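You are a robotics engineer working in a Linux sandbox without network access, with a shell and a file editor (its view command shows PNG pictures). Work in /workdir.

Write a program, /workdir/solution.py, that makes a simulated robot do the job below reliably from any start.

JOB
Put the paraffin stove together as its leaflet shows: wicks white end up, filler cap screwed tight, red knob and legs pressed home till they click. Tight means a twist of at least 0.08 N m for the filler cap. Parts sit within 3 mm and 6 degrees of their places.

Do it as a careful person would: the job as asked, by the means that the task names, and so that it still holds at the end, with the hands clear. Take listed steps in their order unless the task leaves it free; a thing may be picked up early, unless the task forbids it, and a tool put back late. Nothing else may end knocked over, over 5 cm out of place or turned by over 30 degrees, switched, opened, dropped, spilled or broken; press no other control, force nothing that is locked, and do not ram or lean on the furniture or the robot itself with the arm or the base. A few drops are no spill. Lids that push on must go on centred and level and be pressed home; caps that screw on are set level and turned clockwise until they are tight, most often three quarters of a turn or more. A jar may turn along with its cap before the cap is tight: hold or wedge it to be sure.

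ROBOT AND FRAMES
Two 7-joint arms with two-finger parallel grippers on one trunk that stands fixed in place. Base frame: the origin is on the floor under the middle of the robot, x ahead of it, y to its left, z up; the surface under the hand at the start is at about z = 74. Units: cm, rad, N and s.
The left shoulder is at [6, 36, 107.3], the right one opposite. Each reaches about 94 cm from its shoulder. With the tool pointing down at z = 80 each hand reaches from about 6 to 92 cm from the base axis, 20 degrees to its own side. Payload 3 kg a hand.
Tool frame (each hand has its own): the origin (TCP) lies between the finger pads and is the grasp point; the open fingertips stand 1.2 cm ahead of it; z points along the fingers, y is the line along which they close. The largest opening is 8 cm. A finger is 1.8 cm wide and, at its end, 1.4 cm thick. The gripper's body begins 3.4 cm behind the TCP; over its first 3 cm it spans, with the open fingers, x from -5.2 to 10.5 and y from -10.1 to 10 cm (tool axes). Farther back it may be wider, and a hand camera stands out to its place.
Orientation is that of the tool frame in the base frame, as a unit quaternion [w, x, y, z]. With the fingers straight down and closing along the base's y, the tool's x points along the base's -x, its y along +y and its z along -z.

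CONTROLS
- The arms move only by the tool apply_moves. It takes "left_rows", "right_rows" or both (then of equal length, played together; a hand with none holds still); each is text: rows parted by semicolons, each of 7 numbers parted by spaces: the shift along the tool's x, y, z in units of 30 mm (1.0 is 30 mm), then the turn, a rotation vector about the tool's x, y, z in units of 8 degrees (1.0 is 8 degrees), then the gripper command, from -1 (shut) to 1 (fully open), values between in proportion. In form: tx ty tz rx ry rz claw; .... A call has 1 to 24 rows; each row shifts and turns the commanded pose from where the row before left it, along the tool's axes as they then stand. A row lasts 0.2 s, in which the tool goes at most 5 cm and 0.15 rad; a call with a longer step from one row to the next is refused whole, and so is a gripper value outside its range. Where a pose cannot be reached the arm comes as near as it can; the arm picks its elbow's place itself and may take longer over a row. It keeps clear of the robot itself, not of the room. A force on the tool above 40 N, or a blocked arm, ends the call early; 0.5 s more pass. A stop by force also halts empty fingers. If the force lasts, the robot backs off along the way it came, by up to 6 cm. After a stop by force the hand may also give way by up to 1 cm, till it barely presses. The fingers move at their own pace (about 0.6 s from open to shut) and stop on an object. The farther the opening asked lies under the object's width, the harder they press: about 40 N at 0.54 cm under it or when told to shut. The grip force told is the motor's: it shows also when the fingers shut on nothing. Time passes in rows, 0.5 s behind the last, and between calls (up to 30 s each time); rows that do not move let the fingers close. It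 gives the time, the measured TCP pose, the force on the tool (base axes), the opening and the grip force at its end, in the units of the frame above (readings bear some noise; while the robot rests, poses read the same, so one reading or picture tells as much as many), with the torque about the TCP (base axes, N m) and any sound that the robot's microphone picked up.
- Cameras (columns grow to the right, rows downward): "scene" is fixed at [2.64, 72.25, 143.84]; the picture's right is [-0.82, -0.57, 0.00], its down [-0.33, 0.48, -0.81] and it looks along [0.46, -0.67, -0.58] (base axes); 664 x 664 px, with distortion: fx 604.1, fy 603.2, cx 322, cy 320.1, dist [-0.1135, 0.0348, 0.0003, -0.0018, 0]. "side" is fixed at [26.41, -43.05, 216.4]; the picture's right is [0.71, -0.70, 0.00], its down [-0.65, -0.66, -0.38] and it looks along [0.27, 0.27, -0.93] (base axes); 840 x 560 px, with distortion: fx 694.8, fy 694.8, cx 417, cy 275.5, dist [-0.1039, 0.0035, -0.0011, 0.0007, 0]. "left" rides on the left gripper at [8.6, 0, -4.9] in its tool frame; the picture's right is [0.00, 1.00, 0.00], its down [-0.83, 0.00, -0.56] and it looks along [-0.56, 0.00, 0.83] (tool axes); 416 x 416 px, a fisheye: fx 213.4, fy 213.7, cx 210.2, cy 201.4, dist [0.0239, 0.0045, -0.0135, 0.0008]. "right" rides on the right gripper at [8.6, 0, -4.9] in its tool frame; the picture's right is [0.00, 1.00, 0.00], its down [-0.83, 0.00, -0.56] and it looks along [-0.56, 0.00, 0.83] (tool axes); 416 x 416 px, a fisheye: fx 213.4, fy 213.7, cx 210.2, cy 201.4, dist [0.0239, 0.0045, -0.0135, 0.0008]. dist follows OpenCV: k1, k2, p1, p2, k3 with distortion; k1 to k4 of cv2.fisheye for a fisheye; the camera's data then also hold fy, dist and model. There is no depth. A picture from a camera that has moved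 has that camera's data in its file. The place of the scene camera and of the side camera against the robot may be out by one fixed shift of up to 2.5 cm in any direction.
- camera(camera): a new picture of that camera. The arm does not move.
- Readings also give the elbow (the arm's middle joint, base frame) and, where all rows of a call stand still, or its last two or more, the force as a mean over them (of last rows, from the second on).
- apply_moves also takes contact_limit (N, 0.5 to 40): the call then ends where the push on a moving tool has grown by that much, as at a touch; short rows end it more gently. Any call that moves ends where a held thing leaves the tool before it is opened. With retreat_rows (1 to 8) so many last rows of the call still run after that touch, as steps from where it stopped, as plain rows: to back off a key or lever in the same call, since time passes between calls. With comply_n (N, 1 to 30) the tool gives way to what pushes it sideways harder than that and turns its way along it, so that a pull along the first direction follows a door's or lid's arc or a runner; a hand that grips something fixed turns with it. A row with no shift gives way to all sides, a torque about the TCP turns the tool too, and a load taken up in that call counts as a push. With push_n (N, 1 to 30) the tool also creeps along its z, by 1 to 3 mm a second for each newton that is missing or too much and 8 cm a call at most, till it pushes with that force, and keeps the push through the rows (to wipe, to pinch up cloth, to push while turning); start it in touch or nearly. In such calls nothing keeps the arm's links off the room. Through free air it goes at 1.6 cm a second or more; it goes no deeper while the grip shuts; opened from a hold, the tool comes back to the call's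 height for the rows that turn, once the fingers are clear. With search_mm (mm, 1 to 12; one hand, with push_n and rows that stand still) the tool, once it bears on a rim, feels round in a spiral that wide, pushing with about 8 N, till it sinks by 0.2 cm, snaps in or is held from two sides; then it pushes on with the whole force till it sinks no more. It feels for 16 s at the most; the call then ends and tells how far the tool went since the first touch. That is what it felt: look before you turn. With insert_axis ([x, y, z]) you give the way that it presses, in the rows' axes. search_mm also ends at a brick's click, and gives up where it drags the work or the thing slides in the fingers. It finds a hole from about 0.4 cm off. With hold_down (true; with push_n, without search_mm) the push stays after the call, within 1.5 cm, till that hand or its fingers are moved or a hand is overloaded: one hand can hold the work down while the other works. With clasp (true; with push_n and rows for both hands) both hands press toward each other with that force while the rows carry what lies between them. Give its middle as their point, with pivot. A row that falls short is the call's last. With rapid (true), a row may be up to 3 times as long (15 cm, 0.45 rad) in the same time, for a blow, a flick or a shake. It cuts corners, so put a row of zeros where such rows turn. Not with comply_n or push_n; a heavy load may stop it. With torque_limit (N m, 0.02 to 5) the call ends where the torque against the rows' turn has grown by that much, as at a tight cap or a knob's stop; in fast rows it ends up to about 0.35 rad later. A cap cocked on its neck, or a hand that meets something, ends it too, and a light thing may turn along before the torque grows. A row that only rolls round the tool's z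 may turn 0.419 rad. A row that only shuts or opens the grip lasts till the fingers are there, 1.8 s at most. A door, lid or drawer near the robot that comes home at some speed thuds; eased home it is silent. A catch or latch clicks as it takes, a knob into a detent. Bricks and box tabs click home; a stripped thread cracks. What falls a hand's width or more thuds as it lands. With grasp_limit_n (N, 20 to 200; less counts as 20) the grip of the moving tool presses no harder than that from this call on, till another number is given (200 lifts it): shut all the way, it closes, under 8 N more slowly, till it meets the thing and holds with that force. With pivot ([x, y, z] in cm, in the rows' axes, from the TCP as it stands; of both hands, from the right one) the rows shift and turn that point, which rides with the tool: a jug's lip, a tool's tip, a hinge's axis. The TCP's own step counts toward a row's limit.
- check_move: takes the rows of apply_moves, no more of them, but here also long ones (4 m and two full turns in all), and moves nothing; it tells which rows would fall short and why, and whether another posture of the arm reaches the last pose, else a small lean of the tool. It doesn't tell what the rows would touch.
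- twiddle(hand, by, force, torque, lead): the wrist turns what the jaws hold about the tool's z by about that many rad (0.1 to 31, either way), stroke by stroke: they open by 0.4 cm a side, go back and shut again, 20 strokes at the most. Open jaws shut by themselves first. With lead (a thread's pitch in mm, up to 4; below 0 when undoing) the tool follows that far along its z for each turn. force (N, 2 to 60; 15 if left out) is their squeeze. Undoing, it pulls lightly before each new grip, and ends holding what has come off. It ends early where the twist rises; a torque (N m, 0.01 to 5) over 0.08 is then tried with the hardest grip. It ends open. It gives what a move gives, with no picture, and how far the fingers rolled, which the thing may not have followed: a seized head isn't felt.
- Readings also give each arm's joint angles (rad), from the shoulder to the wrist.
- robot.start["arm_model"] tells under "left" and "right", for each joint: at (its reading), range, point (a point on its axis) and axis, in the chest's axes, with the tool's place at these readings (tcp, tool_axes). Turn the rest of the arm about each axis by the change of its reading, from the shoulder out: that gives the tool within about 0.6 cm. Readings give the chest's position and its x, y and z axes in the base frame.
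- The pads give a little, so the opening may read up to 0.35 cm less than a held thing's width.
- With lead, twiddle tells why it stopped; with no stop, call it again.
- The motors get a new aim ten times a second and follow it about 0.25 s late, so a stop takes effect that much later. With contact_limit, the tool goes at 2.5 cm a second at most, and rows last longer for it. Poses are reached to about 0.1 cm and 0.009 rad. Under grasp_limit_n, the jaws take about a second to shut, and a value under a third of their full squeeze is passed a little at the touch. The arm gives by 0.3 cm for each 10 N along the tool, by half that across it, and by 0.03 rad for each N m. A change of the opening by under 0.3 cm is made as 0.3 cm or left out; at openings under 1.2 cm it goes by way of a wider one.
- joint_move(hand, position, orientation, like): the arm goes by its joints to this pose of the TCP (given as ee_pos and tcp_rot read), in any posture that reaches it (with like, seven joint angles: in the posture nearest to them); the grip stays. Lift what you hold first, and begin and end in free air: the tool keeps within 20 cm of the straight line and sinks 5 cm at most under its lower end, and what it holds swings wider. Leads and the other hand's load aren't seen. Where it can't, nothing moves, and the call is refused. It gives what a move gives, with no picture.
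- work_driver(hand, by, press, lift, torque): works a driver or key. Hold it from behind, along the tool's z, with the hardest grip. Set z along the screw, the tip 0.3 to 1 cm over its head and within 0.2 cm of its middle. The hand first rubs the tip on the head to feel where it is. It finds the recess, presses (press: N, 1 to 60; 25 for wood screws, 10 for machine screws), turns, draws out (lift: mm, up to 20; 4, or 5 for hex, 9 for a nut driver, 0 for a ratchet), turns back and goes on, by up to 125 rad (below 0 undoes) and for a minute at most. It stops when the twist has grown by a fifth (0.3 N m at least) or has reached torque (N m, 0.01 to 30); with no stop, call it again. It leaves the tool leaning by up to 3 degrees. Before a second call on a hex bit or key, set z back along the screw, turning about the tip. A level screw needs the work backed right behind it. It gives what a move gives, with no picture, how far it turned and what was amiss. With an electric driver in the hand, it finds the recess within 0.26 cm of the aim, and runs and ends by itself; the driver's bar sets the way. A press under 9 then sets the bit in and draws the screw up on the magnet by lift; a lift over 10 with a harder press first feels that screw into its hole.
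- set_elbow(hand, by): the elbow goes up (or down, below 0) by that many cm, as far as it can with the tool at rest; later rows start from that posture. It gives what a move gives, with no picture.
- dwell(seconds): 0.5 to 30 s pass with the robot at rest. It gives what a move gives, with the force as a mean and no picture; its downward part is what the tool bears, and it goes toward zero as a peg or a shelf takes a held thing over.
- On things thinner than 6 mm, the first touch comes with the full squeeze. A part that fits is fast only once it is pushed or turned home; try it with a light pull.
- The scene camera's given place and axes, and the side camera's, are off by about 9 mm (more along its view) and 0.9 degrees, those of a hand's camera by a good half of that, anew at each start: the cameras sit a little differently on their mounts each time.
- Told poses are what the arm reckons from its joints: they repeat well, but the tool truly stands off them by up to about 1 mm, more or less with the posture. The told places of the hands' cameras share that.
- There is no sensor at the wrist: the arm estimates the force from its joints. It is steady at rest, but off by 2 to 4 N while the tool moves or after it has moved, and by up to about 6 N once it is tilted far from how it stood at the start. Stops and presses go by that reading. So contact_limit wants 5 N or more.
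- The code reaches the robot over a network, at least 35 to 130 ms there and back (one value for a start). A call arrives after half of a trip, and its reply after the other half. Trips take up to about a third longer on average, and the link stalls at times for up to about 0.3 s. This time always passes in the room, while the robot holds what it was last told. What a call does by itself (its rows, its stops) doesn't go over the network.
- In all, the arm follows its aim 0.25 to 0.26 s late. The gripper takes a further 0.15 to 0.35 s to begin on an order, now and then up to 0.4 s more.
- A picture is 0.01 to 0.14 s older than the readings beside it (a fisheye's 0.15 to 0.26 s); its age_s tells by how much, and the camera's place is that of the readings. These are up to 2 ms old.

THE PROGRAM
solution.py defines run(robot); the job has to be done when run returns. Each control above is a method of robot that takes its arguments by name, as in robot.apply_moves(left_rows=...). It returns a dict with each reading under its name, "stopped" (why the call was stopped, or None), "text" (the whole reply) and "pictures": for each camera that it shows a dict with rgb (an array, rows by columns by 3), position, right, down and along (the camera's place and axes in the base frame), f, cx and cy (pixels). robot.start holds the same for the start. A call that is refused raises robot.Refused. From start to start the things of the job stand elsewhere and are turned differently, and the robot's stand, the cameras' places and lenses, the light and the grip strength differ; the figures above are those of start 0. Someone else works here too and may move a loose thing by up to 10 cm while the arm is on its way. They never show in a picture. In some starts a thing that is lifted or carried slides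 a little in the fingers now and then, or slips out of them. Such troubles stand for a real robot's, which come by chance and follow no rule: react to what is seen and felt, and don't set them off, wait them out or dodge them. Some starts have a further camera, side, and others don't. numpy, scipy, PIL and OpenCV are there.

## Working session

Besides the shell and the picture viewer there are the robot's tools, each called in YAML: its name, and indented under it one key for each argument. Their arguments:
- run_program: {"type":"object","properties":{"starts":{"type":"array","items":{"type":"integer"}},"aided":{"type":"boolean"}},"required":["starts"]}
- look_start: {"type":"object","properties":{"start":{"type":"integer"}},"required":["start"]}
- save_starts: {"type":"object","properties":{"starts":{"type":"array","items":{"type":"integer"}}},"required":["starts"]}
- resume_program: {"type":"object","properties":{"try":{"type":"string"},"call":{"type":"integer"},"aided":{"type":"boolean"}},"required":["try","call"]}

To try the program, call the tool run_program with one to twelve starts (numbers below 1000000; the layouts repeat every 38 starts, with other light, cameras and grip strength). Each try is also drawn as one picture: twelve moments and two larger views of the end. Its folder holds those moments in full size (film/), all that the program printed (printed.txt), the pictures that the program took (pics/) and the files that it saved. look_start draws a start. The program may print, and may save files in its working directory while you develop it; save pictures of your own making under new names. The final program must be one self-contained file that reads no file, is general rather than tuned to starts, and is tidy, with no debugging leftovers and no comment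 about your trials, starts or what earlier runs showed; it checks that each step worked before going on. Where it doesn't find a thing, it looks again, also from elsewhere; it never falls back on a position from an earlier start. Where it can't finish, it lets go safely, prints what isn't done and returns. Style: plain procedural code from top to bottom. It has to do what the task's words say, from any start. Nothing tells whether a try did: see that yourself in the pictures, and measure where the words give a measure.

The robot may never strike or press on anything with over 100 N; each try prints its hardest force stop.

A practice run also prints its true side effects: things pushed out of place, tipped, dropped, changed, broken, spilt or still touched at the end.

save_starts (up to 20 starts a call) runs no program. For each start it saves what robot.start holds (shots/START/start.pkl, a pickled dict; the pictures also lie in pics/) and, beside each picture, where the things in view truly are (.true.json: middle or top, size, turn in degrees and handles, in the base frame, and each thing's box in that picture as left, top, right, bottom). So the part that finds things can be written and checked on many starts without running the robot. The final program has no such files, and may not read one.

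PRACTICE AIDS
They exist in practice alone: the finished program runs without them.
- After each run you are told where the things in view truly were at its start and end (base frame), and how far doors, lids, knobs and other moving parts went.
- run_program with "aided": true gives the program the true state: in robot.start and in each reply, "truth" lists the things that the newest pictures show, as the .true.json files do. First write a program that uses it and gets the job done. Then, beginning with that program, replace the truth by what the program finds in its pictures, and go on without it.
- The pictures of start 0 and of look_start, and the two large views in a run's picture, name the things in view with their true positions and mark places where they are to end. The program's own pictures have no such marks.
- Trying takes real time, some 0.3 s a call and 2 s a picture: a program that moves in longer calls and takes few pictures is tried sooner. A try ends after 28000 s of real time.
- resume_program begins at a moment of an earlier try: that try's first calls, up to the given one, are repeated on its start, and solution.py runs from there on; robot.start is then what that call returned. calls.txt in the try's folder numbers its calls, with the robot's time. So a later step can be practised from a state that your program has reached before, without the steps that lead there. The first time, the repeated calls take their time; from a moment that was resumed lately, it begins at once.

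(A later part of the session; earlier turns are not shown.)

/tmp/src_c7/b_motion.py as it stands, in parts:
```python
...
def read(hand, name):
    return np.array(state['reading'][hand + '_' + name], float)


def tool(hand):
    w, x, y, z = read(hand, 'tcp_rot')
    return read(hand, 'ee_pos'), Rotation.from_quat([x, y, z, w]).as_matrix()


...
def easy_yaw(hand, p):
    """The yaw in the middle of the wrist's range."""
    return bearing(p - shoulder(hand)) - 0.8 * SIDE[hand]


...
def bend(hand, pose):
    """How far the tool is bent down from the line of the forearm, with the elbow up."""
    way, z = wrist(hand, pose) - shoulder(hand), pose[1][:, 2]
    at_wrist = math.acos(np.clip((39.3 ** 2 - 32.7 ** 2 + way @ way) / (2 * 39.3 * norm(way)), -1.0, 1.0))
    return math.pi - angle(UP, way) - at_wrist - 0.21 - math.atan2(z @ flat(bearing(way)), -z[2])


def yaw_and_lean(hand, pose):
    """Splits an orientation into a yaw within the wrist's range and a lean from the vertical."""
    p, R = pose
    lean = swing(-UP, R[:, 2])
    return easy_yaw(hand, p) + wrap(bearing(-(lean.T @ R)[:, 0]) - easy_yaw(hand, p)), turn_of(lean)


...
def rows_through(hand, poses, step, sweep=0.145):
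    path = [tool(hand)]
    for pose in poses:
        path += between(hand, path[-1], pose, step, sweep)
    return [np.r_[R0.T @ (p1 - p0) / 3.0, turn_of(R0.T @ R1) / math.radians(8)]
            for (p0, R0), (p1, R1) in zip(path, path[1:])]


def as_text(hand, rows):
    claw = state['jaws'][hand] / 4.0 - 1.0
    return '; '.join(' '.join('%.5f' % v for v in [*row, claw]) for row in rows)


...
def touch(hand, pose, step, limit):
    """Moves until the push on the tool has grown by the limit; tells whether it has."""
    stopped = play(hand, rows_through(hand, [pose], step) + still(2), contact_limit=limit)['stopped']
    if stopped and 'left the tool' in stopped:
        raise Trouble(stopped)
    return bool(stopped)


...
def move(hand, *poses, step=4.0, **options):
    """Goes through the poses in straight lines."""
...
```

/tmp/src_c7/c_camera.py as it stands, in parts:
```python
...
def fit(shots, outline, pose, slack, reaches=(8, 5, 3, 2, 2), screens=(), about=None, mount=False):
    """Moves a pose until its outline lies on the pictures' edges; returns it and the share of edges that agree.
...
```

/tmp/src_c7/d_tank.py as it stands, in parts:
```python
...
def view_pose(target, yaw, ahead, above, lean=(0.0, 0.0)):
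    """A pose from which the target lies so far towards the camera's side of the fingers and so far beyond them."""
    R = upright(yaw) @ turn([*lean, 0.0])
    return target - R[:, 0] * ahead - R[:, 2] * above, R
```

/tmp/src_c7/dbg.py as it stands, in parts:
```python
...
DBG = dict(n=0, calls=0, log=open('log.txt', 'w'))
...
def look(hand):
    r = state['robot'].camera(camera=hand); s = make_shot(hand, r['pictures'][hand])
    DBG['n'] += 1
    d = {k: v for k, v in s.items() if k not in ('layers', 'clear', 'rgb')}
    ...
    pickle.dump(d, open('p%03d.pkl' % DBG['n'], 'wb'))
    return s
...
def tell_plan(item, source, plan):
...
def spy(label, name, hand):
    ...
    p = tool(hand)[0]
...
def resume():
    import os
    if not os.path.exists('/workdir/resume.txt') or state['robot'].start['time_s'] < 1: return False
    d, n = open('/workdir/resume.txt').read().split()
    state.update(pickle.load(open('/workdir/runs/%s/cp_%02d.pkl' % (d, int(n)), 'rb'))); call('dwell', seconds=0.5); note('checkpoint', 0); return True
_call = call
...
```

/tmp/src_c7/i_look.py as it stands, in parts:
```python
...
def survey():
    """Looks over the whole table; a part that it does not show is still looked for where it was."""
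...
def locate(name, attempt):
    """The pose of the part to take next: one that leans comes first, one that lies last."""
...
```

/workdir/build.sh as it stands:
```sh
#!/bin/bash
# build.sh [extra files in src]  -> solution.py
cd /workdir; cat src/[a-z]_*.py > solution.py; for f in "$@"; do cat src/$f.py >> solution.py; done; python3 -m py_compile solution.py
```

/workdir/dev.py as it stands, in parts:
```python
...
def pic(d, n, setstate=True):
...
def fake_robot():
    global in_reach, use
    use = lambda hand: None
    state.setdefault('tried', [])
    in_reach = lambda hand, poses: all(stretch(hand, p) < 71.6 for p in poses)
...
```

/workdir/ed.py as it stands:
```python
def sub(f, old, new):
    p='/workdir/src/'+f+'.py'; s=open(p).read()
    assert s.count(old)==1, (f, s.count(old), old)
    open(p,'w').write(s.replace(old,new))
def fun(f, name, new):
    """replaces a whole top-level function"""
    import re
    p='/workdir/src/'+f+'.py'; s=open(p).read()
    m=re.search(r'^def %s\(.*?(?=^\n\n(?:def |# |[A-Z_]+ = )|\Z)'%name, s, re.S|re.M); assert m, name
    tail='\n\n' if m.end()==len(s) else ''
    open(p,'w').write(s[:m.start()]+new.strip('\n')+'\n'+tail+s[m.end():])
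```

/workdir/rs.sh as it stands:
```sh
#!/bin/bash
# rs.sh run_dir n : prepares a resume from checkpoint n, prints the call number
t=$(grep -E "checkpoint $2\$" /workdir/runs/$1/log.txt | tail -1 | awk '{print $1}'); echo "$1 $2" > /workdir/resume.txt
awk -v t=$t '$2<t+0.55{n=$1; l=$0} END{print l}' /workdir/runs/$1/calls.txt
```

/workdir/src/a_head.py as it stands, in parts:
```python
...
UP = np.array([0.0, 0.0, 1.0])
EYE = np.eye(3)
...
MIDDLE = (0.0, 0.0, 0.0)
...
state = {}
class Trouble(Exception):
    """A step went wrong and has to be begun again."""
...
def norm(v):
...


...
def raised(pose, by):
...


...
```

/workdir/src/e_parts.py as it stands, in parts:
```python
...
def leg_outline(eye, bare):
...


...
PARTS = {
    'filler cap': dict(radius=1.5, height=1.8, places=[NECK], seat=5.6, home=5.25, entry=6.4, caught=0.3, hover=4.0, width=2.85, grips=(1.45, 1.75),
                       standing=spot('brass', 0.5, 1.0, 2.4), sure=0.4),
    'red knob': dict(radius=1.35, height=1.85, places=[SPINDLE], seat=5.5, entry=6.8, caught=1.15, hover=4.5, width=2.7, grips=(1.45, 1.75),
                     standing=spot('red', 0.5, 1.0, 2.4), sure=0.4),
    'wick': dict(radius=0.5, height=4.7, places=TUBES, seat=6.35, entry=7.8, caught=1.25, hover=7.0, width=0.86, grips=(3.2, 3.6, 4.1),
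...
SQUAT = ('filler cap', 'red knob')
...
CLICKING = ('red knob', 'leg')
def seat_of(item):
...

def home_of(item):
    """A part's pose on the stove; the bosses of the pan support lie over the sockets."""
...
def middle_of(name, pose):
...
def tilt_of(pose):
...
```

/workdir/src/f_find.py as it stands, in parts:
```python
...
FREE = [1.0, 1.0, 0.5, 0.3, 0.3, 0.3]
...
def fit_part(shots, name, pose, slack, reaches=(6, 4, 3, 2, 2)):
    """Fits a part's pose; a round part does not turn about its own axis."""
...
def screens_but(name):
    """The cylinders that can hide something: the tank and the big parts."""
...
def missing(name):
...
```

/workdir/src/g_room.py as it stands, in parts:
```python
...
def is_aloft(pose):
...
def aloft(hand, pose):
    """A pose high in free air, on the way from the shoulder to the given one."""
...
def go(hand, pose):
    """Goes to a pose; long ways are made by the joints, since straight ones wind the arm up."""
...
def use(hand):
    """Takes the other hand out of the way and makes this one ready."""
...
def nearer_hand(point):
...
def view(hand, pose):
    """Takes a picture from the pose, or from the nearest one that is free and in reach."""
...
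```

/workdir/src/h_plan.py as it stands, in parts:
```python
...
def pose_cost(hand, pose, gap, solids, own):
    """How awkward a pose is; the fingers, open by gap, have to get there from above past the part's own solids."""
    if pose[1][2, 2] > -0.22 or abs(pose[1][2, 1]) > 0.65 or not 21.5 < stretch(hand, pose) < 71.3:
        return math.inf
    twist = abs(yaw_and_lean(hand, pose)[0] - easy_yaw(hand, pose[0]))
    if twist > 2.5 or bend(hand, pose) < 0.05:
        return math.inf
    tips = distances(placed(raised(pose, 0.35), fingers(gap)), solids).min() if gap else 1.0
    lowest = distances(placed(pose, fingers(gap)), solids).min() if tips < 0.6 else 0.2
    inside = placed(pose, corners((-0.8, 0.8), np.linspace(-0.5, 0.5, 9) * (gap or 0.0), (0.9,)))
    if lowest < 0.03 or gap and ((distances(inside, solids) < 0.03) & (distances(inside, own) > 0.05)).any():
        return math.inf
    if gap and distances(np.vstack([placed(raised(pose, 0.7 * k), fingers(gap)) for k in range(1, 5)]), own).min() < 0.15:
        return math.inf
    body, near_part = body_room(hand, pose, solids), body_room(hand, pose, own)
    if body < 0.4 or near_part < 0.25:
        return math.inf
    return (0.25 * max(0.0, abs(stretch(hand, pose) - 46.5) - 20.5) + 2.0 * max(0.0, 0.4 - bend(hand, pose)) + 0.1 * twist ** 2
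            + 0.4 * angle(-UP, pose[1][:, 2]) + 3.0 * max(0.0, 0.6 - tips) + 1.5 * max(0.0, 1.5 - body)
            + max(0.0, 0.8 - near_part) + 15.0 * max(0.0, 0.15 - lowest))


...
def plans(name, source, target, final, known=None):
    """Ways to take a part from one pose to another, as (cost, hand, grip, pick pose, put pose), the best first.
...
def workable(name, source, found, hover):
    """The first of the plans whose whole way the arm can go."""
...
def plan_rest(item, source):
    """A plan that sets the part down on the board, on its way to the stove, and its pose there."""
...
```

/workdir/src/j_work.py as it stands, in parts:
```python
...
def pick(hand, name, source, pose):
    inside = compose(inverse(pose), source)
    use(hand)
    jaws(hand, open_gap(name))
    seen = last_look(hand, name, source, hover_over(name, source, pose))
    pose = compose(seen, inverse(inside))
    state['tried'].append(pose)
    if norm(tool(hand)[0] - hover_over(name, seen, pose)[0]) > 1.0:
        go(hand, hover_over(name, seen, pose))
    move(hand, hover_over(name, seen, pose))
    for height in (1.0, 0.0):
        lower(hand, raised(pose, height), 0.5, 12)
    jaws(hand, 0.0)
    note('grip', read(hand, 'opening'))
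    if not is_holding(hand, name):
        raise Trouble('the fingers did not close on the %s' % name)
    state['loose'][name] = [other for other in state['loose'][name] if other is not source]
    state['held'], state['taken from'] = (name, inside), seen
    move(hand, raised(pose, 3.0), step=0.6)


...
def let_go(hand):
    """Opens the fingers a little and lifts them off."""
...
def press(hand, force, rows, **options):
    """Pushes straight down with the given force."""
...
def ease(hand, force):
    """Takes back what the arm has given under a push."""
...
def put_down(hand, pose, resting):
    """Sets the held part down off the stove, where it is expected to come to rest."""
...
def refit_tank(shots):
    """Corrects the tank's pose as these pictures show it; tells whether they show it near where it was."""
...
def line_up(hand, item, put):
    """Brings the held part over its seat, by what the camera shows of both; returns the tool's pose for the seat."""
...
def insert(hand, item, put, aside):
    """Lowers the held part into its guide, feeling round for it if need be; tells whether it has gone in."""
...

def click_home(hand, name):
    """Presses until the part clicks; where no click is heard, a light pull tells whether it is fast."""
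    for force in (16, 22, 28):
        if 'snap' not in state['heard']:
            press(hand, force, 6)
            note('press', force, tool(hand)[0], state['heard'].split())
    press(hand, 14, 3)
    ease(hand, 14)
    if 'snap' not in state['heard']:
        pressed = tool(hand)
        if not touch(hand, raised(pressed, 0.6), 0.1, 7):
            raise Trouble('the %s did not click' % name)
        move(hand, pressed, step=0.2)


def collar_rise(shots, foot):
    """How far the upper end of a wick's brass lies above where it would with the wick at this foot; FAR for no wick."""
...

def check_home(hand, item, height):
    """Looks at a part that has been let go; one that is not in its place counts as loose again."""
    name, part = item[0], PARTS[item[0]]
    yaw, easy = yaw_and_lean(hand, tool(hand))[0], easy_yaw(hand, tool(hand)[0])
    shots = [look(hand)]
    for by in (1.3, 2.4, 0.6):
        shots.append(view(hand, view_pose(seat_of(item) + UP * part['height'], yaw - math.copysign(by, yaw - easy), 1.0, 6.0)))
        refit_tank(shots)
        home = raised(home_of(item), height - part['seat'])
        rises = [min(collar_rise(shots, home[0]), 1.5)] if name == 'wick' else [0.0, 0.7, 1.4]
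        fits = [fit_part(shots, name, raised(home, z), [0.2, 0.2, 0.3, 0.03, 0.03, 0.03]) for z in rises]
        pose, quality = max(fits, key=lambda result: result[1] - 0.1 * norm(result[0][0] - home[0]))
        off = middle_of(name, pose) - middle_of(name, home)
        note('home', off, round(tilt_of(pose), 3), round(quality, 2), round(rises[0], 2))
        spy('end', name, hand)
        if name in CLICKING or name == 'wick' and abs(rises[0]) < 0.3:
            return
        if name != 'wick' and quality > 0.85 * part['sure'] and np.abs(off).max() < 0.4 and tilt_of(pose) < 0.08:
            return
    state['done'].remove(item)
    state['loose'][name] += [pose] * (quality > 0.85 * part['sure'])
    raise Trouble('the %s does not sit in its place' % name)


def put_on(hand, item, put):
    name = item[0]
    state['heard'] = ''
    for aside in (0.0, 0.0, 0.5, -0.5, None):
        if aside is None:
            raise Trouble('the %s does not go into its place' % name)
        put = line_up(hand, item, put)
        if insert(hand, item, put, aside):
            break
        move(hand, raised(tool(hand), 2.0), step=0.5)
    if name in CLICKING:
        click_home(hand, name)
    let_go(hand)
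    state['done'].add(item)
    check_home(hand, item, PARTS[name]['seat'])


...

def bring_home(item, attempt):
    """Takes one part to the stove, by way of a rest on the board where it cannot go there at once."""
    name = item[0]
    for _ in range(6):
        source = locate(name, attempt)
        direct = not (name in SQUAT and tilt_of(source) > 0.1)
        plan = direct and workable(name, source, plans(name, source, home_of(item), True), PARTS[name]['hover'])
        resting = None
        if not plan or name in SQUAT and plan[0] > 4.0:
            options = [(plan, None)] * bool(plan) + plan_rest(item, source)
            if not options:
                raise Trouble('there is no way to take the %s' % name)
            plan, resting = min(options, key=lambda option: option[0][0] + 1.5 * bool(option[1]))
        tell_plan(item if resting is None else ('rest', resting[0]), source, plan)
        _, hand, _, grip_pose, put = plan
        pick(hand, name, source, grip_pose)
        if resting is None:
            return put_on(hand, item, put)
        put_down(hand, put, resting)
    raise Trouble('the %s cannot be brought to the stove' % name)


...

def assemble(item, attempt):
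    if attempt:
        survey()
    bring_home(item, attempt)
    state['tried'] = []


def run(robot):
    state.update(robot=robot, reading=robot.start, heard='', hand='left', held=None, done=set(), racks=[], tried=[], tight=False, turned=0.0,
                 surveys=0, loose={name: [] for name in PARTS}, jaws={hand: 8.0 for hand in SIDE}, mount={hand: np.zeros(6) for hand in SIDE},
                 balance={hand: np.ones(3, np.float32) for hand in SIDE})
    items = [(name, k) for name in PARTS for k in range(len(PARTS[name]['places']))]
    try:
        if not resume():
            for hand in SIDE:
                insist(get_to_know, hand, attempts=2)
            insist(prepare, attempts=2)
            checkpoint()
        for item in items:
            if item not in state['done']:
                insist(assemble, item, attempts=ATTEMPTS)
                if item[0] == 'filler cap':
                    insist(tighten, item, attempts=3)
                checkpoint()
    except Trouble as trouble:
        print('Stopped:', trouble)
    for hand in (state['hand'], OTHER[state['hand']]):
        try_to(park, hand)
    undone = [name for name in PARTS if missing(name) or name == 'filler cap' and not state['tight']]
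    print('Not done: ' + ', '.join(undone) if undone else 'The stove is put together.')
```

```bash
cd /workdir && cat > /tmp/edit.py <<'E'
exec(open('/workdir/ed.py').read())
sub('h_plan',"bend(hand, pose) < 0.05","bend(hand, pose) < -0.3")
sub('h_plan',"""        use(hand)
        if in_reach(hand, [raised(over""","""        use(hand)
        if is_aloft(tool(hand)) and norm(tool(hand)[0] - aloft(hand, pick)[0]) > 5.0:
            go(hand, aloft(hand, pick))
        if in_reach(hand, [raised(over""")
src=open('/workdir/src/j_work.py').read()
src=src.replace("""    state['held'], state['taken from'] = (name, inside), seen
    move(hand, raised(pose, 3.0), step=0.6)
""","""    state['held'], state['taken from'] = (name, inside), seen
""")
open('/workdir/src/j_work.py','w').write(src)
fun('j_work','click_home','''
def click_home(hand, item):
    """Presses until the part clicks; where no click is heard, a light pull tells whether it is fast."""
    for force in (16, 22, 28):
        if 'snap' not in state['heard']:
            press(hand, force, 6)
            note('press', force, tool(hand)[0], state['heard'].split())
    press(hand, 14, 3)
    ease(hand, 14)
    if 'snap' not in state['heard']:
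        pressed = tool(hand)
        if not touch(hand, raised(pressed, 0.6), 0.1, 7):
            raise Trouble('the %s did not click' % item[0])
        move(hand, pressed, step=0.2)
    state['fast'].add(item)
''')
fun('j_work','check_home','''
def over_seat(item, yaw):
    return view_pose(seat_of(item) + UP * PARTS[item[0]]['height'], yaw, 1.0, 6.0)


def inspect(hand, item, height):
    """Looks at a seat from several sides. A part that is home counts as done; of one that is only near, the pose is returned."""
    name, part = item[0], PARTS[item[0]]
    yaw, easy = yaw_and_lean(hand, tool(hand))[0], easy_yaw(hand, tool(hand)[0])
    shots = [look(hand)]
    state['done'].add(item)
    for by in (1.3, 2.4, 0.6):
        shots.append(view(hand, over_seat(item, yaw - math.copysign(by, yaw - easy))))
        refit_tank(shots)
        home = raised(home_of(item), height - part['seat'])
        rises = [min(collar_rise(shots, home[0]), 1.5)] if name == 'wick' else [0.0, 0.7, 1.4]
        fits = [fit_part(shots, name, raised(home, z), [0.2, 0.2, 0.3, 0.03, 0.03, 0.03]) for z in rises]
        pose, quality = max(fits, key=lambda result: result[1] - 0.1 * norm(result[0][0] - home[0]))
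        off = middle_of(name, pose) - middle_of(name, home)
        note('home', off, round(tilt_of(pose), 3), round(quality, 2), round(rises[0], 2))
        spy('end', name, hand)
        sits = quality > 0.85 * part['sure'] and np.abs(off).max() < 0.4 and tilt_of(pose) < 0.08
        if item in state['fast'] if name in CLICKING else abs(rises[0]) < 0.3 if name == 'wick' else sits:
            return None
    state['done'].remove(item)
    fits += [fit_part(shots, name, raised(home, z), FREE, (16, 12, 8, 6, 4, 3, 2, 2)) for z in (0.5, 1.5)]
    pose, quality = max(fits, key=lambda result: result[1] - 0.1 * norm(result[0][0] - home[0]))
    note('NOTE stray', pose[0] - home[0], round(tilt_of(pose), 3), [round(q, 2) for _, q in fits])
    return pose if quality > 1.1 * part['sure'] else None


def check_home(hand, item, height):
    inspect(hand, item, height)
    if item not in state['done']:
        raise Trouble('the %s does not sit in its place' % item[0])


def look_on_stove(item):
    """A part that has slipped or has not gone home may be on the stove; returns its pose if it has to be taken again."""
    name, hand = item[0], nearer_hand(seat_of(item))
    state['loose'][name] = [pose for pose in state['loose'][name] if norm((pose[0] - state['tank'][0])[:2]) > 12.0]
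    state['done'].add(item)
    view(hand, over_seat(item, easy_yaw(hand, seat_of(item)) + 1.0))
    pose = inspect(hand, item, PARTS[name]['seat'])
    if pose:
        state['loose'][name] = [pose] + state['loose'][name][:missing(name) - 1]
    return pose
''')
fun('j_work','put_on','''
def put_on(hand, item, put):
    """Sets the held part into its guide; where it does not go in, it is lined up anew and tried a little aside."""
    for aside in (0.0, 0.0, 0.5, -0.5):
        put = line_up(hand, item, put)
        if insert(hand, item, put, aside):
            return
        move(hand, raised(tool(hand), 2.0), step=0.5)
    raise Trouble('the %s does not go into its place' % item[0])
''')
fun('j_work','bring_home','''
def choose(item, source):
    """A plan for the part, and the pose in which it will rest on the board if it cannot go to the stove at once."""
    name = item[0]
    direct = not (name in SQUAT and tilt_of(source) > 0.1)
    plan = direct and workable(name, source, plans(name, source, home_of(item), True), PARTS[name]['hover'])
    options = [(plan, None)] * bool(plan)
    if not plan or name in SQUAT and plan[0] > 4.0:
        options += plan_rest(item, source)
    if not options:
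        raise Trouble('there is no way to take the %s' % name)
    return min(options, key=lambda option: option[0][0] + 1.5 * bool(option[1]))


def bring_on(item, source):
    """Takes a part to its place on the stove or to a rest on the way there."""
    name = item[0]
    plan, resting = choose(item, source)
    tell_plan(item if resting is None else ('rest', resting[0]), source, plan)
    _, hand, _, grip_pose, put = plan
    pick(hand, name, source, grip_pose)
    state['heard'] = ''
    off = source[0] - seat_of(item)
    if name not in CLICKING or norm(off[:2]) > 0.4 or off[2] > PARTS[name]['caught']:
        move(hand, raised(tool(hand), 3.0), step=0.6)
        if resting:
            return put_down(hand, put, resting)
        put_on(hand, item, put)
    if name in CLICKING:
        click_home(hand, item)
    let_go(hand)
    check_home(hand, item, PARTS[name]['seat'])
''')
fun('j_work','assemble','''
def assemble(item, attempt):
    """Gets one part home; after a failure it first looks where things are now."""
    stray = attempt and look_on_stove(item)
    if attempt and not stray and item not in state['done']:
        survey()
    for _ in range(6):
        if item in state['done']:
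            state['tried'] = []
            return
        bring_on(item, stray or locate(item[0], attempt))
        stray = None
    raise Trouble('the %s cannot be brought to the stove' % item[0])
''')
sub('j_work',"done=set(), racks","done=set(), fast=set(), racks")
E
python3 /tmp/edit.py; cat >> src/dbg.py <<'E'
def in_reach(hand, poses):
    rows = rows_through(hand, poses, 200.0, 1.1)
    try: t = state['robot'].check_move(**{hand + '_rows': as_text(hand, rows)})['text']
    except state['robot'].Refused as e: t = str(e)
    ok = 'every row is in reach' in t
    DBG['calls'] = 0 if ok else DBG['calls'] + 1
    if 0 < DBG['calls'] < 4: note('NOTE CM', hand, len(rows), [p[0].round(0).tolist() for p in poses], t.split('truth')[0][:300].replace('\n', ' | '))
    return ok
E
sed -i "s/state.update(pickle.load(open('\/workdir\/runs\/%s\/cp_%02d.pkl' % (d, int(n)), 'rb')));/&/" src/dbg.py; sed -i 's/    global in_reach, use/    global in_reach, use, is_aloft, tool\n    is_aloft = lambda p: False\n    tool = lambda h, t=tool: t(h) if h + "_ee_pos" in state.get("reading", {}) else (UP * 100, DOWN)/' dev.py
cat > /tmp/abs.py <<'E'
# presence test: fit the NEXT (absent) part in the check_home pictures
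exec(open('/workdir/dev.py').read())
def note(*a): pass
items=[(name, k) for name in PARTS for k in range(len(PARTS[name]['places']))]
for d in sys.argv[1:]:
    out=[]
    for l in open(glob.glob('runs/%s*/log.txt'%d)[0]):
        if ' home [' not in l: continue
        n=int(l.split()[1][1:]); shots=[pic(d,n-1),pic(d,n)]
        k=len(state['done'])
        for item in items[k-1:k+1]:
            name=item[0]; home=home_of(item)
            fits = [fit_part(shots, name, raised(home, z), [0.2, 0.2, 0.3, 0.03, 0.03, 0.03]) for z in (0,.7,1.4)]
            fits += [fit_part(shots, name, raised(home, z), FREE, (16, 12, 8, 6, 4, 3, 2, 2)) for z in (0.5, 1.5)]
            pose, quality = max(fits, key=lambda result: result[1] - 0.1 * norm(result[0][0] - home[0]))
            out.append(('+' if item in state['done'] else '-')+'%s %.2f'%(name[:3],quality)+('/%.1f'%min(9,collar_rise(shots,home[0])) if name=='wick' else ''))
    print(d,*sorted(out,key=lambda s:s[1:4]+s[0]))
E
python3 /tmp/abs.py 037_start27 & python3 /tmp/abs.py 037_start29 & python3 /tmp/abs.py 037_start30 & python3 /tmp/abs.py 035_start24; wait
```

```text
037_start29 +fil 0.80 +fil 0.82 +hea 0.73 -hea 0.15 +inn 0.72 -inn 0.22 +leg 0.82 +leg 0.48 +leg 0.61 -leg 0.09 -leg 0.06 -leg 0.09 +out 0.75 -out 0.28 +pan 0.68 -pan 0.12 +red 0.87 -red 0.21 -red 0.21 +wic 0.61/-0.0 +wic 0.63/-0.0 +wic 0.56/0.1 +wic 0.51/0.1 +wic 0.45/-0.0 +wic 0.45/-0.0 +wic 0.63/0.2 +wic 0.62/-0.0 -wic 0.31/9.0 -wic 0.15/9.0 -wic 0.23/9.0 -wic 0.28/9.0 -wic 0.24/9.0 -wic 0.29/9.0 -wic 0.11/9.0 -wic 0.28/9.0
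037_start30 +fil 0.83 +fil 0.82 +hea 0.66 -hea 0.13 +inn 0.69 -inn 0.24 +leg 0.77 +leg 0.50 +leg 0.61 -leg 0.13 -leg 0.08 -leg 0.33 +out 0.84 -out 0.26 +pan 0.69 -pan 0.13 +red 0.87 -red 0.29 -red 0.34 +wic 0.82/0.1 +wic 0.57/-0.0 +wic 0.77/0.1 +wic 0.58/-0.0 +wic 0.45/0.1 +wic 0.42/-0.0 +wic 0.57/-0.0 +wic 0.56/-0.0 -wic 0.16/9.0 -wic 0.24/9.0 -wic 0.20/9.0 -wic 0.14/9.0 -wic 0.39/9.0 -wic 0.16/9.0 -wic 0.23/9.0 -wic 0.17/9.0
035_start24 +fil 0.83 +fil 0.81 +hea 0.70 -hea 0.24 +inn 0.67 -inn 0.37 +leg 0.70 +leg 0.56 +leg 0.56 -leg 0.12 -leg 0.05 -leg 0.07 +out 0.70 -out 0.26 +pan 0.62 -pan 0.14 +red 0.76 -red 0.58 -red 0.39 +wic 0.61/0.1 +wic 0.58/0.1 +wic 0.81/0.1 +wic 0.63/0.1 +wic 0.79/0.1 +wic 0.77/0.1 +wic 0.80/0.1 +wic 0.77/0.1 -wic 0.29/9.0 -wic 0.26/9.0 -wic 0.19/9.0 -wic 0.17/9.0 -wic 0.18/9.0 -wic 0.21/9.0 -wic 0.25/9.0 -wic 0.28/9.0
037_start27 +fil 0.87 +fil 0.88 +hea 0.69 -hea 0.15 +inn 0.64 -inn 0.34 +leg 0.75 +leg 0.64 +leg 0.61 -leg 0.15 -leg 0.48 -leg 0.07 +out 0.79 -out 0.26 +pan 0.69 -pan 0.11 +red 0.85 -red 0.24 -red 0.33 +wic 0.58/0.1 +wic 0.66/-0.0 +wic 0.68/0.1 +wic 0.70/0.1 +wic 0.68/0.1 +wic 0.74/0.1 +wic 0.78/-0.0 +wic 0.73/0.1 -wic 0.24/9.0 -wic 0.14/9.0 -wic 0.14/9.0 -wic 0.18/9.0 -wic 0.15/9.0 -wic 0.16/9.0 -wic 0.12/9.0 -wic 0.14/9.0
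```

```bash
cd /workdir && cat > /tmp/edit.py <<'E'
exec(open('/workdir/ed.py').read())
sub('j_work',"""        sits = quality > 0.85 * part['sure'] and np.abs(off).max() < 0.4 and tilt_of(pose) < 0.08
        if item in state['fast'] if name in CLICKING else abs(rises[0]) < 0.3 if name == 'wick' else sits:
            return None
    state['done'].remove(item)
    fits += [fit_part(shots, name, raised(home, z), FREE, (16, 12, 8, 6, 4, 3, 2, 2)) for z in (0.5, 1.5)]
""","""        if name in CLICKING:
            sits = item in state['fast']
        elif name == 'wick':
            sits = abs(rises[0]) < 0.3
        else:
            sits = quality > 0.42 and np.abs(off).max() < 0.4 and tilt_of(pose) < 0.08
        if sits:
            return None
    state['done'].remove(item)
    if part['places'] == [MIDDLE]:
        fits += [fit_part(shots, name, raised(home, z), FREE, (16, 12, 8, 6, 4, 3, 2, 2)) for z in (0.5, 1.5)]
""")
sub('j_work',"quality > 1.1 * part['sure'] else None","quality > 0.42 else None")
E
python3 /tmp/edit.py; python3 st.py 2>&1 | head -3; grep -h " home \[" runs/03[2-7]*/log.txt | awk '{print $(NF-1)}' | sort -n | head -30 | tr '\n' ' '; ./build.sh dbg; echo "037_start26 15" > resume.txt; awk '$2>1128 && $2<1137' runs/037_start26/calls.txt
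```

```text
Traceback (most recent call last):
  File "/workdir/st.py", line 4, in <module>
    key=sys.argv[1]; S=collections.defaultdict(list)
0.001 0.001 0.001 0.001 0.002 0.002 0.002 0.002 0.002 0.003 0.003 0.003 0.004 0.004 0.004 0.004 0.004 0.004 0.004 0.004 0.004 0.004 0.004 0.004 0.004 0.005 0.005 0.005 0.005 0.005 572 1129.4 s apply_moves
573 1129.4 s camera
574 1131.0 s apply_moves
575 1133.3 s apply_moves
576 1135.9 s apply_moves
```

resume_program:
  try: "037_start26"
  call: 575

```text
start 26: the program ran to its end; ended at 1243 s after 64 calls; force stops 0; side effects: none; picture: runs/038_start26/film.png
truly, at the start (base frame, cm): stove tank middle [54.5, 7.3, 79.1], turned -90.0 degrees; wick middle [45.6, -10.3, 77.5], turned -90.0 degrees; wick middle [45.6, -14.3, 77.5], turned -90.0 degrees; wick middle [45.7, -18.3, 77.5], turned -90.0 degrees; wick middle [45.7, -22.3, 77.5], turned -90.0 degrees; wick middle [50.6, -10.3, 77.5], turned -90.0 degrees; wick middle [50.6, -14.3, 77.5], turned -90.0 degrees; wick middle [50.7, -18.3, 77.5], turned -90.0 degrees; heat shield middle [71.4, -34.0, 79.6], turned -166.0 degrees; wick middle [50.7, -22.3, 77.5], turned -90.0 degrees; inner flame sleeve middle [47.9, -41.6, 76.8], turned 5.0 degrees; outer flame sleeve middle [76.1, -16.0, 79.1], turned -104.0 degrees; pan support middle [61.5, 42.0, 76.6], turned 89.0 degrees; stove leg middle [45.7, 40.7, 81.5], turned -90.0 degrees; stove leg middle [45.7, 35.2, 81.5], turned -90.0 degrees; filler cap middle [54.5, 24.4, 76.1], turned -12.0 degrees
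truly, at the end (base frame, cm): stove tank middle [54.5, 7.2, 79.1], turned -89.0 degrees; wick middle [58.1, 5.7, 83.9], turned -35.0 degrees; wick middle [55.9, 10.8, 83.9], turned -82.0 degrees; wick middle [50.8, 8.7, 83.9], turned -76.0 degrees; wick middle [53.0, 3.6, 83.9], turned -21.0 degrees; wick middle [56.0, 3.6, 83.9], turned -86.0 degrees; wick middle [58.1, 8.7, 83.9], turned -72.0 degrees; wick middle [53.0, 10.7, 83.9], turned -28.0 degrees; heat shield middle [54.5, 7.2, 86.3], turned -133.0 degrees; wick middle [50.9, 5.7, 83.9], turned -61.0 degrees; inner flame sleeve middle [54.5, 7.2, 85.9], turned 20.0 degrees; outer flame sleeve middle [54.5, 7.2, 85.7], turned -84.0 degrees; pan support middle [54.5, 7.2, 92.9], turned 31.0 degrees; stove leg middle [59.0, 15.2, 86.7], turned -152.0 degrees; stove leg middle [59.2, -0.7, 86.7], turned -112.0 degrees; filler cap middle [48.0, -0.7, 81.4], turned -5.0 degrees
Trying again: the leg is not where it was
The stove is put together.
```

```bash
cd /workdir && cut -c1-200 runs/038_start26/log.txt | head -32; ./rs.sh 037_start13 1
```

```text
1134 p0 checkpoint 0
1134 p0 PLAN ('leg', 2) left cost 0.64 src [45.59 46.16 75.2 ] tilt 0.00 grip [ 0.   0.  10.3] lean 0.00 yaws -0.48 -0.16 stretch 32.1 40.1
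1140 p1 pick leg [45.  46.5 75.2] shift [-0.58  0.33 -0.  ] 0.24
1140 p1 TROUBLE (('leg', 2),) the leg is not where it was 
1149 p4 tank [54.44  7.23 75.23] shift [0.02 0.03 0.02] -0.003 0.65
1149 p4 home [0.01 0.09 0.57] 0.021 0.61 0.0
1152 p5 tank [54.44  7.23 75.23] shift [ 0.   -0.   -0.01] 0.0005 0.64
1152 p5 home [-0.02 -0.06 -0.03] 0.004 0.43 0.0
1157 p6 tank [54.43  7.24 75.23] shift [-0.01  0.01  0.  ] -0.0 0.67
1157 p6 home [-0.01 -0.04 -0.01] 0.003 0.47 0.0
1157 p6 NOTE stray [-0.02 -0.06 -0.01] 0.003 [0.47, 0.44, 0.39]
1157 p6 PLAN ('leg', 2) left cost 0.85 src [45.21  7.06 80.42] tilt 0.00 grip [ 0.   0.  10.3] lean 0.00 yaws -0.23 -0.16 stretch 40.2 40.1
1162 p7 pick leg [45.7   6.87 80.42] shift [ 0.48 -0.19  0.  ] 0.35
1169 p7 grip 1.12
1170 p7 press 16 [45.38  6.98 90.69] []
1172 p7 press 22 [45.38  6.97 90.59] ['snap']
1183 p9 tank [54.45  7.24 75.21] shift [ 0.02  0.01 -0.02] -0.0011 0.66
1183 p9 home [0.   0.08 0.11] 0.004 0.64 0.0
1183 p9 checkpoint 16
1194 p12 stock pan support [61.43, 42.01, 75.2] t0.00 q0.87 s0.46;
1194 p12 PLAN ('pan support', 0) left cost 0.70 src [61.43 42.01 75.2 ] tilt 0.00 grip [4.3 0.  2. ] lean 0.00 yaws -1.06 -2.08 stretch 49.7 48.3
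1205 p13 pick pan support [61.41 42.   75.21] shift [-0.02 -0.01  0.  ] 0.74
1212 p13 grip 0.39
1223 p15 held [ 0.06 -0.01 -0.03] [-0.  0. -0.] 0.58
1223 p15 tank [54.42  7.23 75.2 ] shift [-0.03 -0.01 -0.01] 0.0048 0.67
1230 p15 touch [ 0.03 -0.01 -0.02]
1238 p17 tank [54.45  7.19 75.2 ] shift [ 0.03 -0.04  0.  ] -0.0027 0.56
1238 p17 home [-0.01  0.02 -0.01] 0.004 0.65 0.0
1238 p17 checkpoint 17
1243 p17 unwind [-0.68 -0.73  0.02  2.35  0.01  1.52 -0.67] [ 31.99  55.97 121.97] None None
132 341.2 s camera
```

```bash
cd /workdir && sed -n '/^def edge_points/,$p;/^def fit(/,$p' src/c_camera.py | head -120; cat > /tmp/abs.py <<'E'
exec(open('/workdir/dev.py').read())
def note(*a): pass
def test(shots,item):
    home=home_of(item); r=[]
    for kind,sg in (('light',-1),('any',-1),('green',-1)):
        o=lambda eye:[(kind,sg,*leg_outline(eye,False))]
        fits=[fit(shots,o,raised(home,z),[0.2,0.2,0.3,.03,.03,.03],(6,4,3,2,2),screens_but('leg'),(middle_of('leg',home),EYE)) for z in (0,.7,1.4)]
        p,q=max(fits,key=lambda r:r[1]-.1*norm(r[0][0]-home[0])); r.append('%.2f/%+.1f'%(q,p[0][2]-home[0][2]))
    return ' '.join(r)
print('stray',test([pic('038_start26',n) for n in (3,4,5,6)],('leg',2)),'|',test([pic('038_start26',7)],('leg',2)))
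for d in sys.argv[1:]:
    out=[]
    for l in open(glob.glob('runs/%s*/log.txt'%d)[0]):
        if ' home [' not in l: continue
        n=int(l.split()[1][1:]); shots=[pic(d,n-1),pic(d,n)]
        k=len(state['done'])
        if k in (13,14,15,16):
          print(d,k,*[('+' if ('leg',j) in state['done'] else '-')+test(shots,('leg',j)) for j in range(3)],sep='  | ')
E
python3 /tmp/abs.py 037_start27 035_start24 037_start29
```

```text
def fit(shots, outline, pose, slack, reaches=(8, 5, 3, 2, 2), screens=(), about=None, mount=False):
    """Moves a pose until its outline lies on the pictures' edges; returns it and the share of edges that agree.

    slack tells how far the pose may be off, in shift and in turn, along and about the frame given as about.
    With mount the camera's seat on the hand is fitted too.
    """
    p, R = pose
    pivot, frame = about or (p, np.eye(3))
    hand = shots[0]['hand']
    slack = np.r_[slack, [0.7] * 3 + [0.012] * 3] if mount else np.array(slack, float)
    moved = np.r_[np.zeros(6), state['mount'][hand]][:len(slack)]
    for reach in reaches:
        blocks = []
        for shot in shots:
            points, rates, gaps, weights = edges(shot, outline, (p, R), reach, screens)
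            eye, axes = camera(shot)
            J = np.hstack([rates @ frame, np.cross(points - pivot, rates) @ frame,
                           -rates @ axes, -np.cross(points - eye, rates) @ axes])
            blocks.append((J[:, :len(slack)], gaps, weights))
        J, gaps, weights = joined(blocks)
        if len(gaps) < 8:
            return (p, R), 0.0
        change = np.zeros(len(slack))
        for scale in (reach, reach / 2, reach / 3, reach / 4, reach / 4):
            w = weights / (1 + ((gaps - J @ change) / scale) ** 2) ** 2 / max(1.0, reach / 2)
            change = np.linalg.solve(J.T @ (J * w[:, None]) + np.diag(slack ** -2.0),
                                     J.T @ (w * gaps) - moved / slack ** 2)
        shift, twist, moved = frame @ change[:3], turn(frame @ change[3:6]), moved + change
        p, R, pivot = pivot + twist @ (p - pivot) + shift, twist @ R, pivot + shift
        if mount:
            state['mount'][hand] = moved[6:]
    whole = sum(len(curve[2]) for shot in shots for curve in outline((camera(shot)[0] - p) @ R))
    return (p, R), float(np.sum(weights * (np.abs(gaps - J @ change) < 0.9)) / max(len(gaps), 0.3 * whole))


stray 0.47/-0.0 0.70/+0.0 0.41/+0.1 | 0.47/-0.1 0.77/+0.0 0.62/+0.7
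037_start27  | 13  | -0.15/-0.1 0.16/+0.1 0.07/-0.1  | -0.09/+0.0 0.14/+0.3 0.00/-0.0  | -0.10/-0.0 0.28/-0.1 0.03/+0.0
037_start27  | 14  | +0.75/+0.3 0.76/+0.2 0.19/-0.0  | -0.08/-0.0 0.09/-0.0 0.06/+0.0  | -0.17/+0.1 0.29/+0.5 0.00/-0.0
037_start27  | 15  | +0.65/-0.1 0.65/-0.1 0.15/+0.1  | +0.64/-0.0 0.74/+0.2 0.72/+0.2  | -0.07/-0.0 0.07/-0.0 0.03/+0.0
037_start27  | 16  | +0.65/-0.1 0.61/-0.0 0.02/-0.0  | +0.83/-0.2 0.88/-0.1 0.01/+0.0  | +0.60/+0.3 0.72/+0.3 0.35/+0.0
035_start24  | 13  | -0.12/-0.2 0.05/+0.1 0.00/+0.0  | -0.16/-0.3 0.25/-0.3 0.06/-0.4  | -0.22/-0.0 0.23/-0.1 0.09/-0.0
035_start24  | 14  | +0.69/-0.1 0.75/-0.1 0.16/+0.0  | -0.05/-0.0 0.09/+0.0 0.04/+0.0  | -0.19/+0.9 0.20/+0.9 0.02/+0.1
035_start24  | 15  | +0.61/-0.1 0.65/-0.1 0.00/+0.0  | +0.53/-0.1 0.79/+0.1 0.73/+0.2  | -0.07/-0.0 0.14/+0.0 0.01/-0.0
035_start24  | 16  | +0.61/-0.1 0.67/-0.1 0.06/+0.2  | +0.83/+0.0 0.90/+0.7 0.01/+0.0  | +0.56/+0.5 0.79/+0.1 0.49/+0.4
037_start29  | 13  | -0.09/+0.0 0.12/-0.0 0.05/+0.0  | -0.14/-0.2 0.16/-0.2 0.03/+0.1  | -0.09/-0.0 0.27/-0.2 0.07/+0.0
037_start29  | 14  | +0.81/-0.1 0.78/-0.1 0.24/-0.0  | -0.06/+0.0 0.12/+0.0 0.05/+0.0  | -0.15/+0.6 0.17/+0.7 0.00/+0.0
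037_start29  | 15  | +0.61/-0.0 0.61/-0.1 0.00/-0.0  | +0.48/-0.2 0.70/-0.0 0.73/+0.2  | -0.09/+0.0 0.14/+0.1 0.05/+0.0
037_start29  | 16  | +0.61/-0.1 0.61/-0.1 0.00/-0.0  | +0.94/-0.2 0.92/-0.1 0.01/+0.0  | +0.61/-0.2 0.71/-0.0 0.45/+0.2
```

```bash
cd /workdir && ls && cat resume.txt && wc -l src/*.py && cat build.sh
```

```text
__pycache__
ba0.py
build.sh
dev.py
dims.py
ed.py
ev.py
geo0.pkl
geo0.py
hh.py
hs.py
jj.py
knobs.py
lg.sh
mont.py
pics
pl.py
reg.py
resume.txt
rs.sh
runs
shots
sm.py
solution.py
src
st.py
start0
t1.py
t2.py
t3.py
t4.py
tab.py
tab2.py
tab3.py
vis0.py
037_start13 1
   126 src/a_head.py
   141 src/b_motion.py
    39 src/base0.py
   289 src/c_camera.py
   103 src/d_tank.py
    54 src/dbg.py
    25 src/e1.py
     8 src/e10.py
    27 src/e11.py
     6 src/e12.py
     8 src/e13.py
    29 src/e2.py
    30 src/e3.py
    17 src/e4.py
    25 src/e5.py
    39 src/e6.py
    19 src/e7.py
    13 src/e8.py
    24 src/e9.py
   134 src/e_parts.py
   210 src/f_find.py
   180 src/g_room.py
   196 src/h_plan.py
   138 src/i_look.py
   487 src/j_work.py
  2367 total
#!/bin/bash
# build.sh [extra files in src]  -> solution.py
cd /workdir; cat src/[a-z]_*.py > solution.py; for f in "$@"; do cat src/$f.py >> solution.py; done; python3 -m py_compile solution.py
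```

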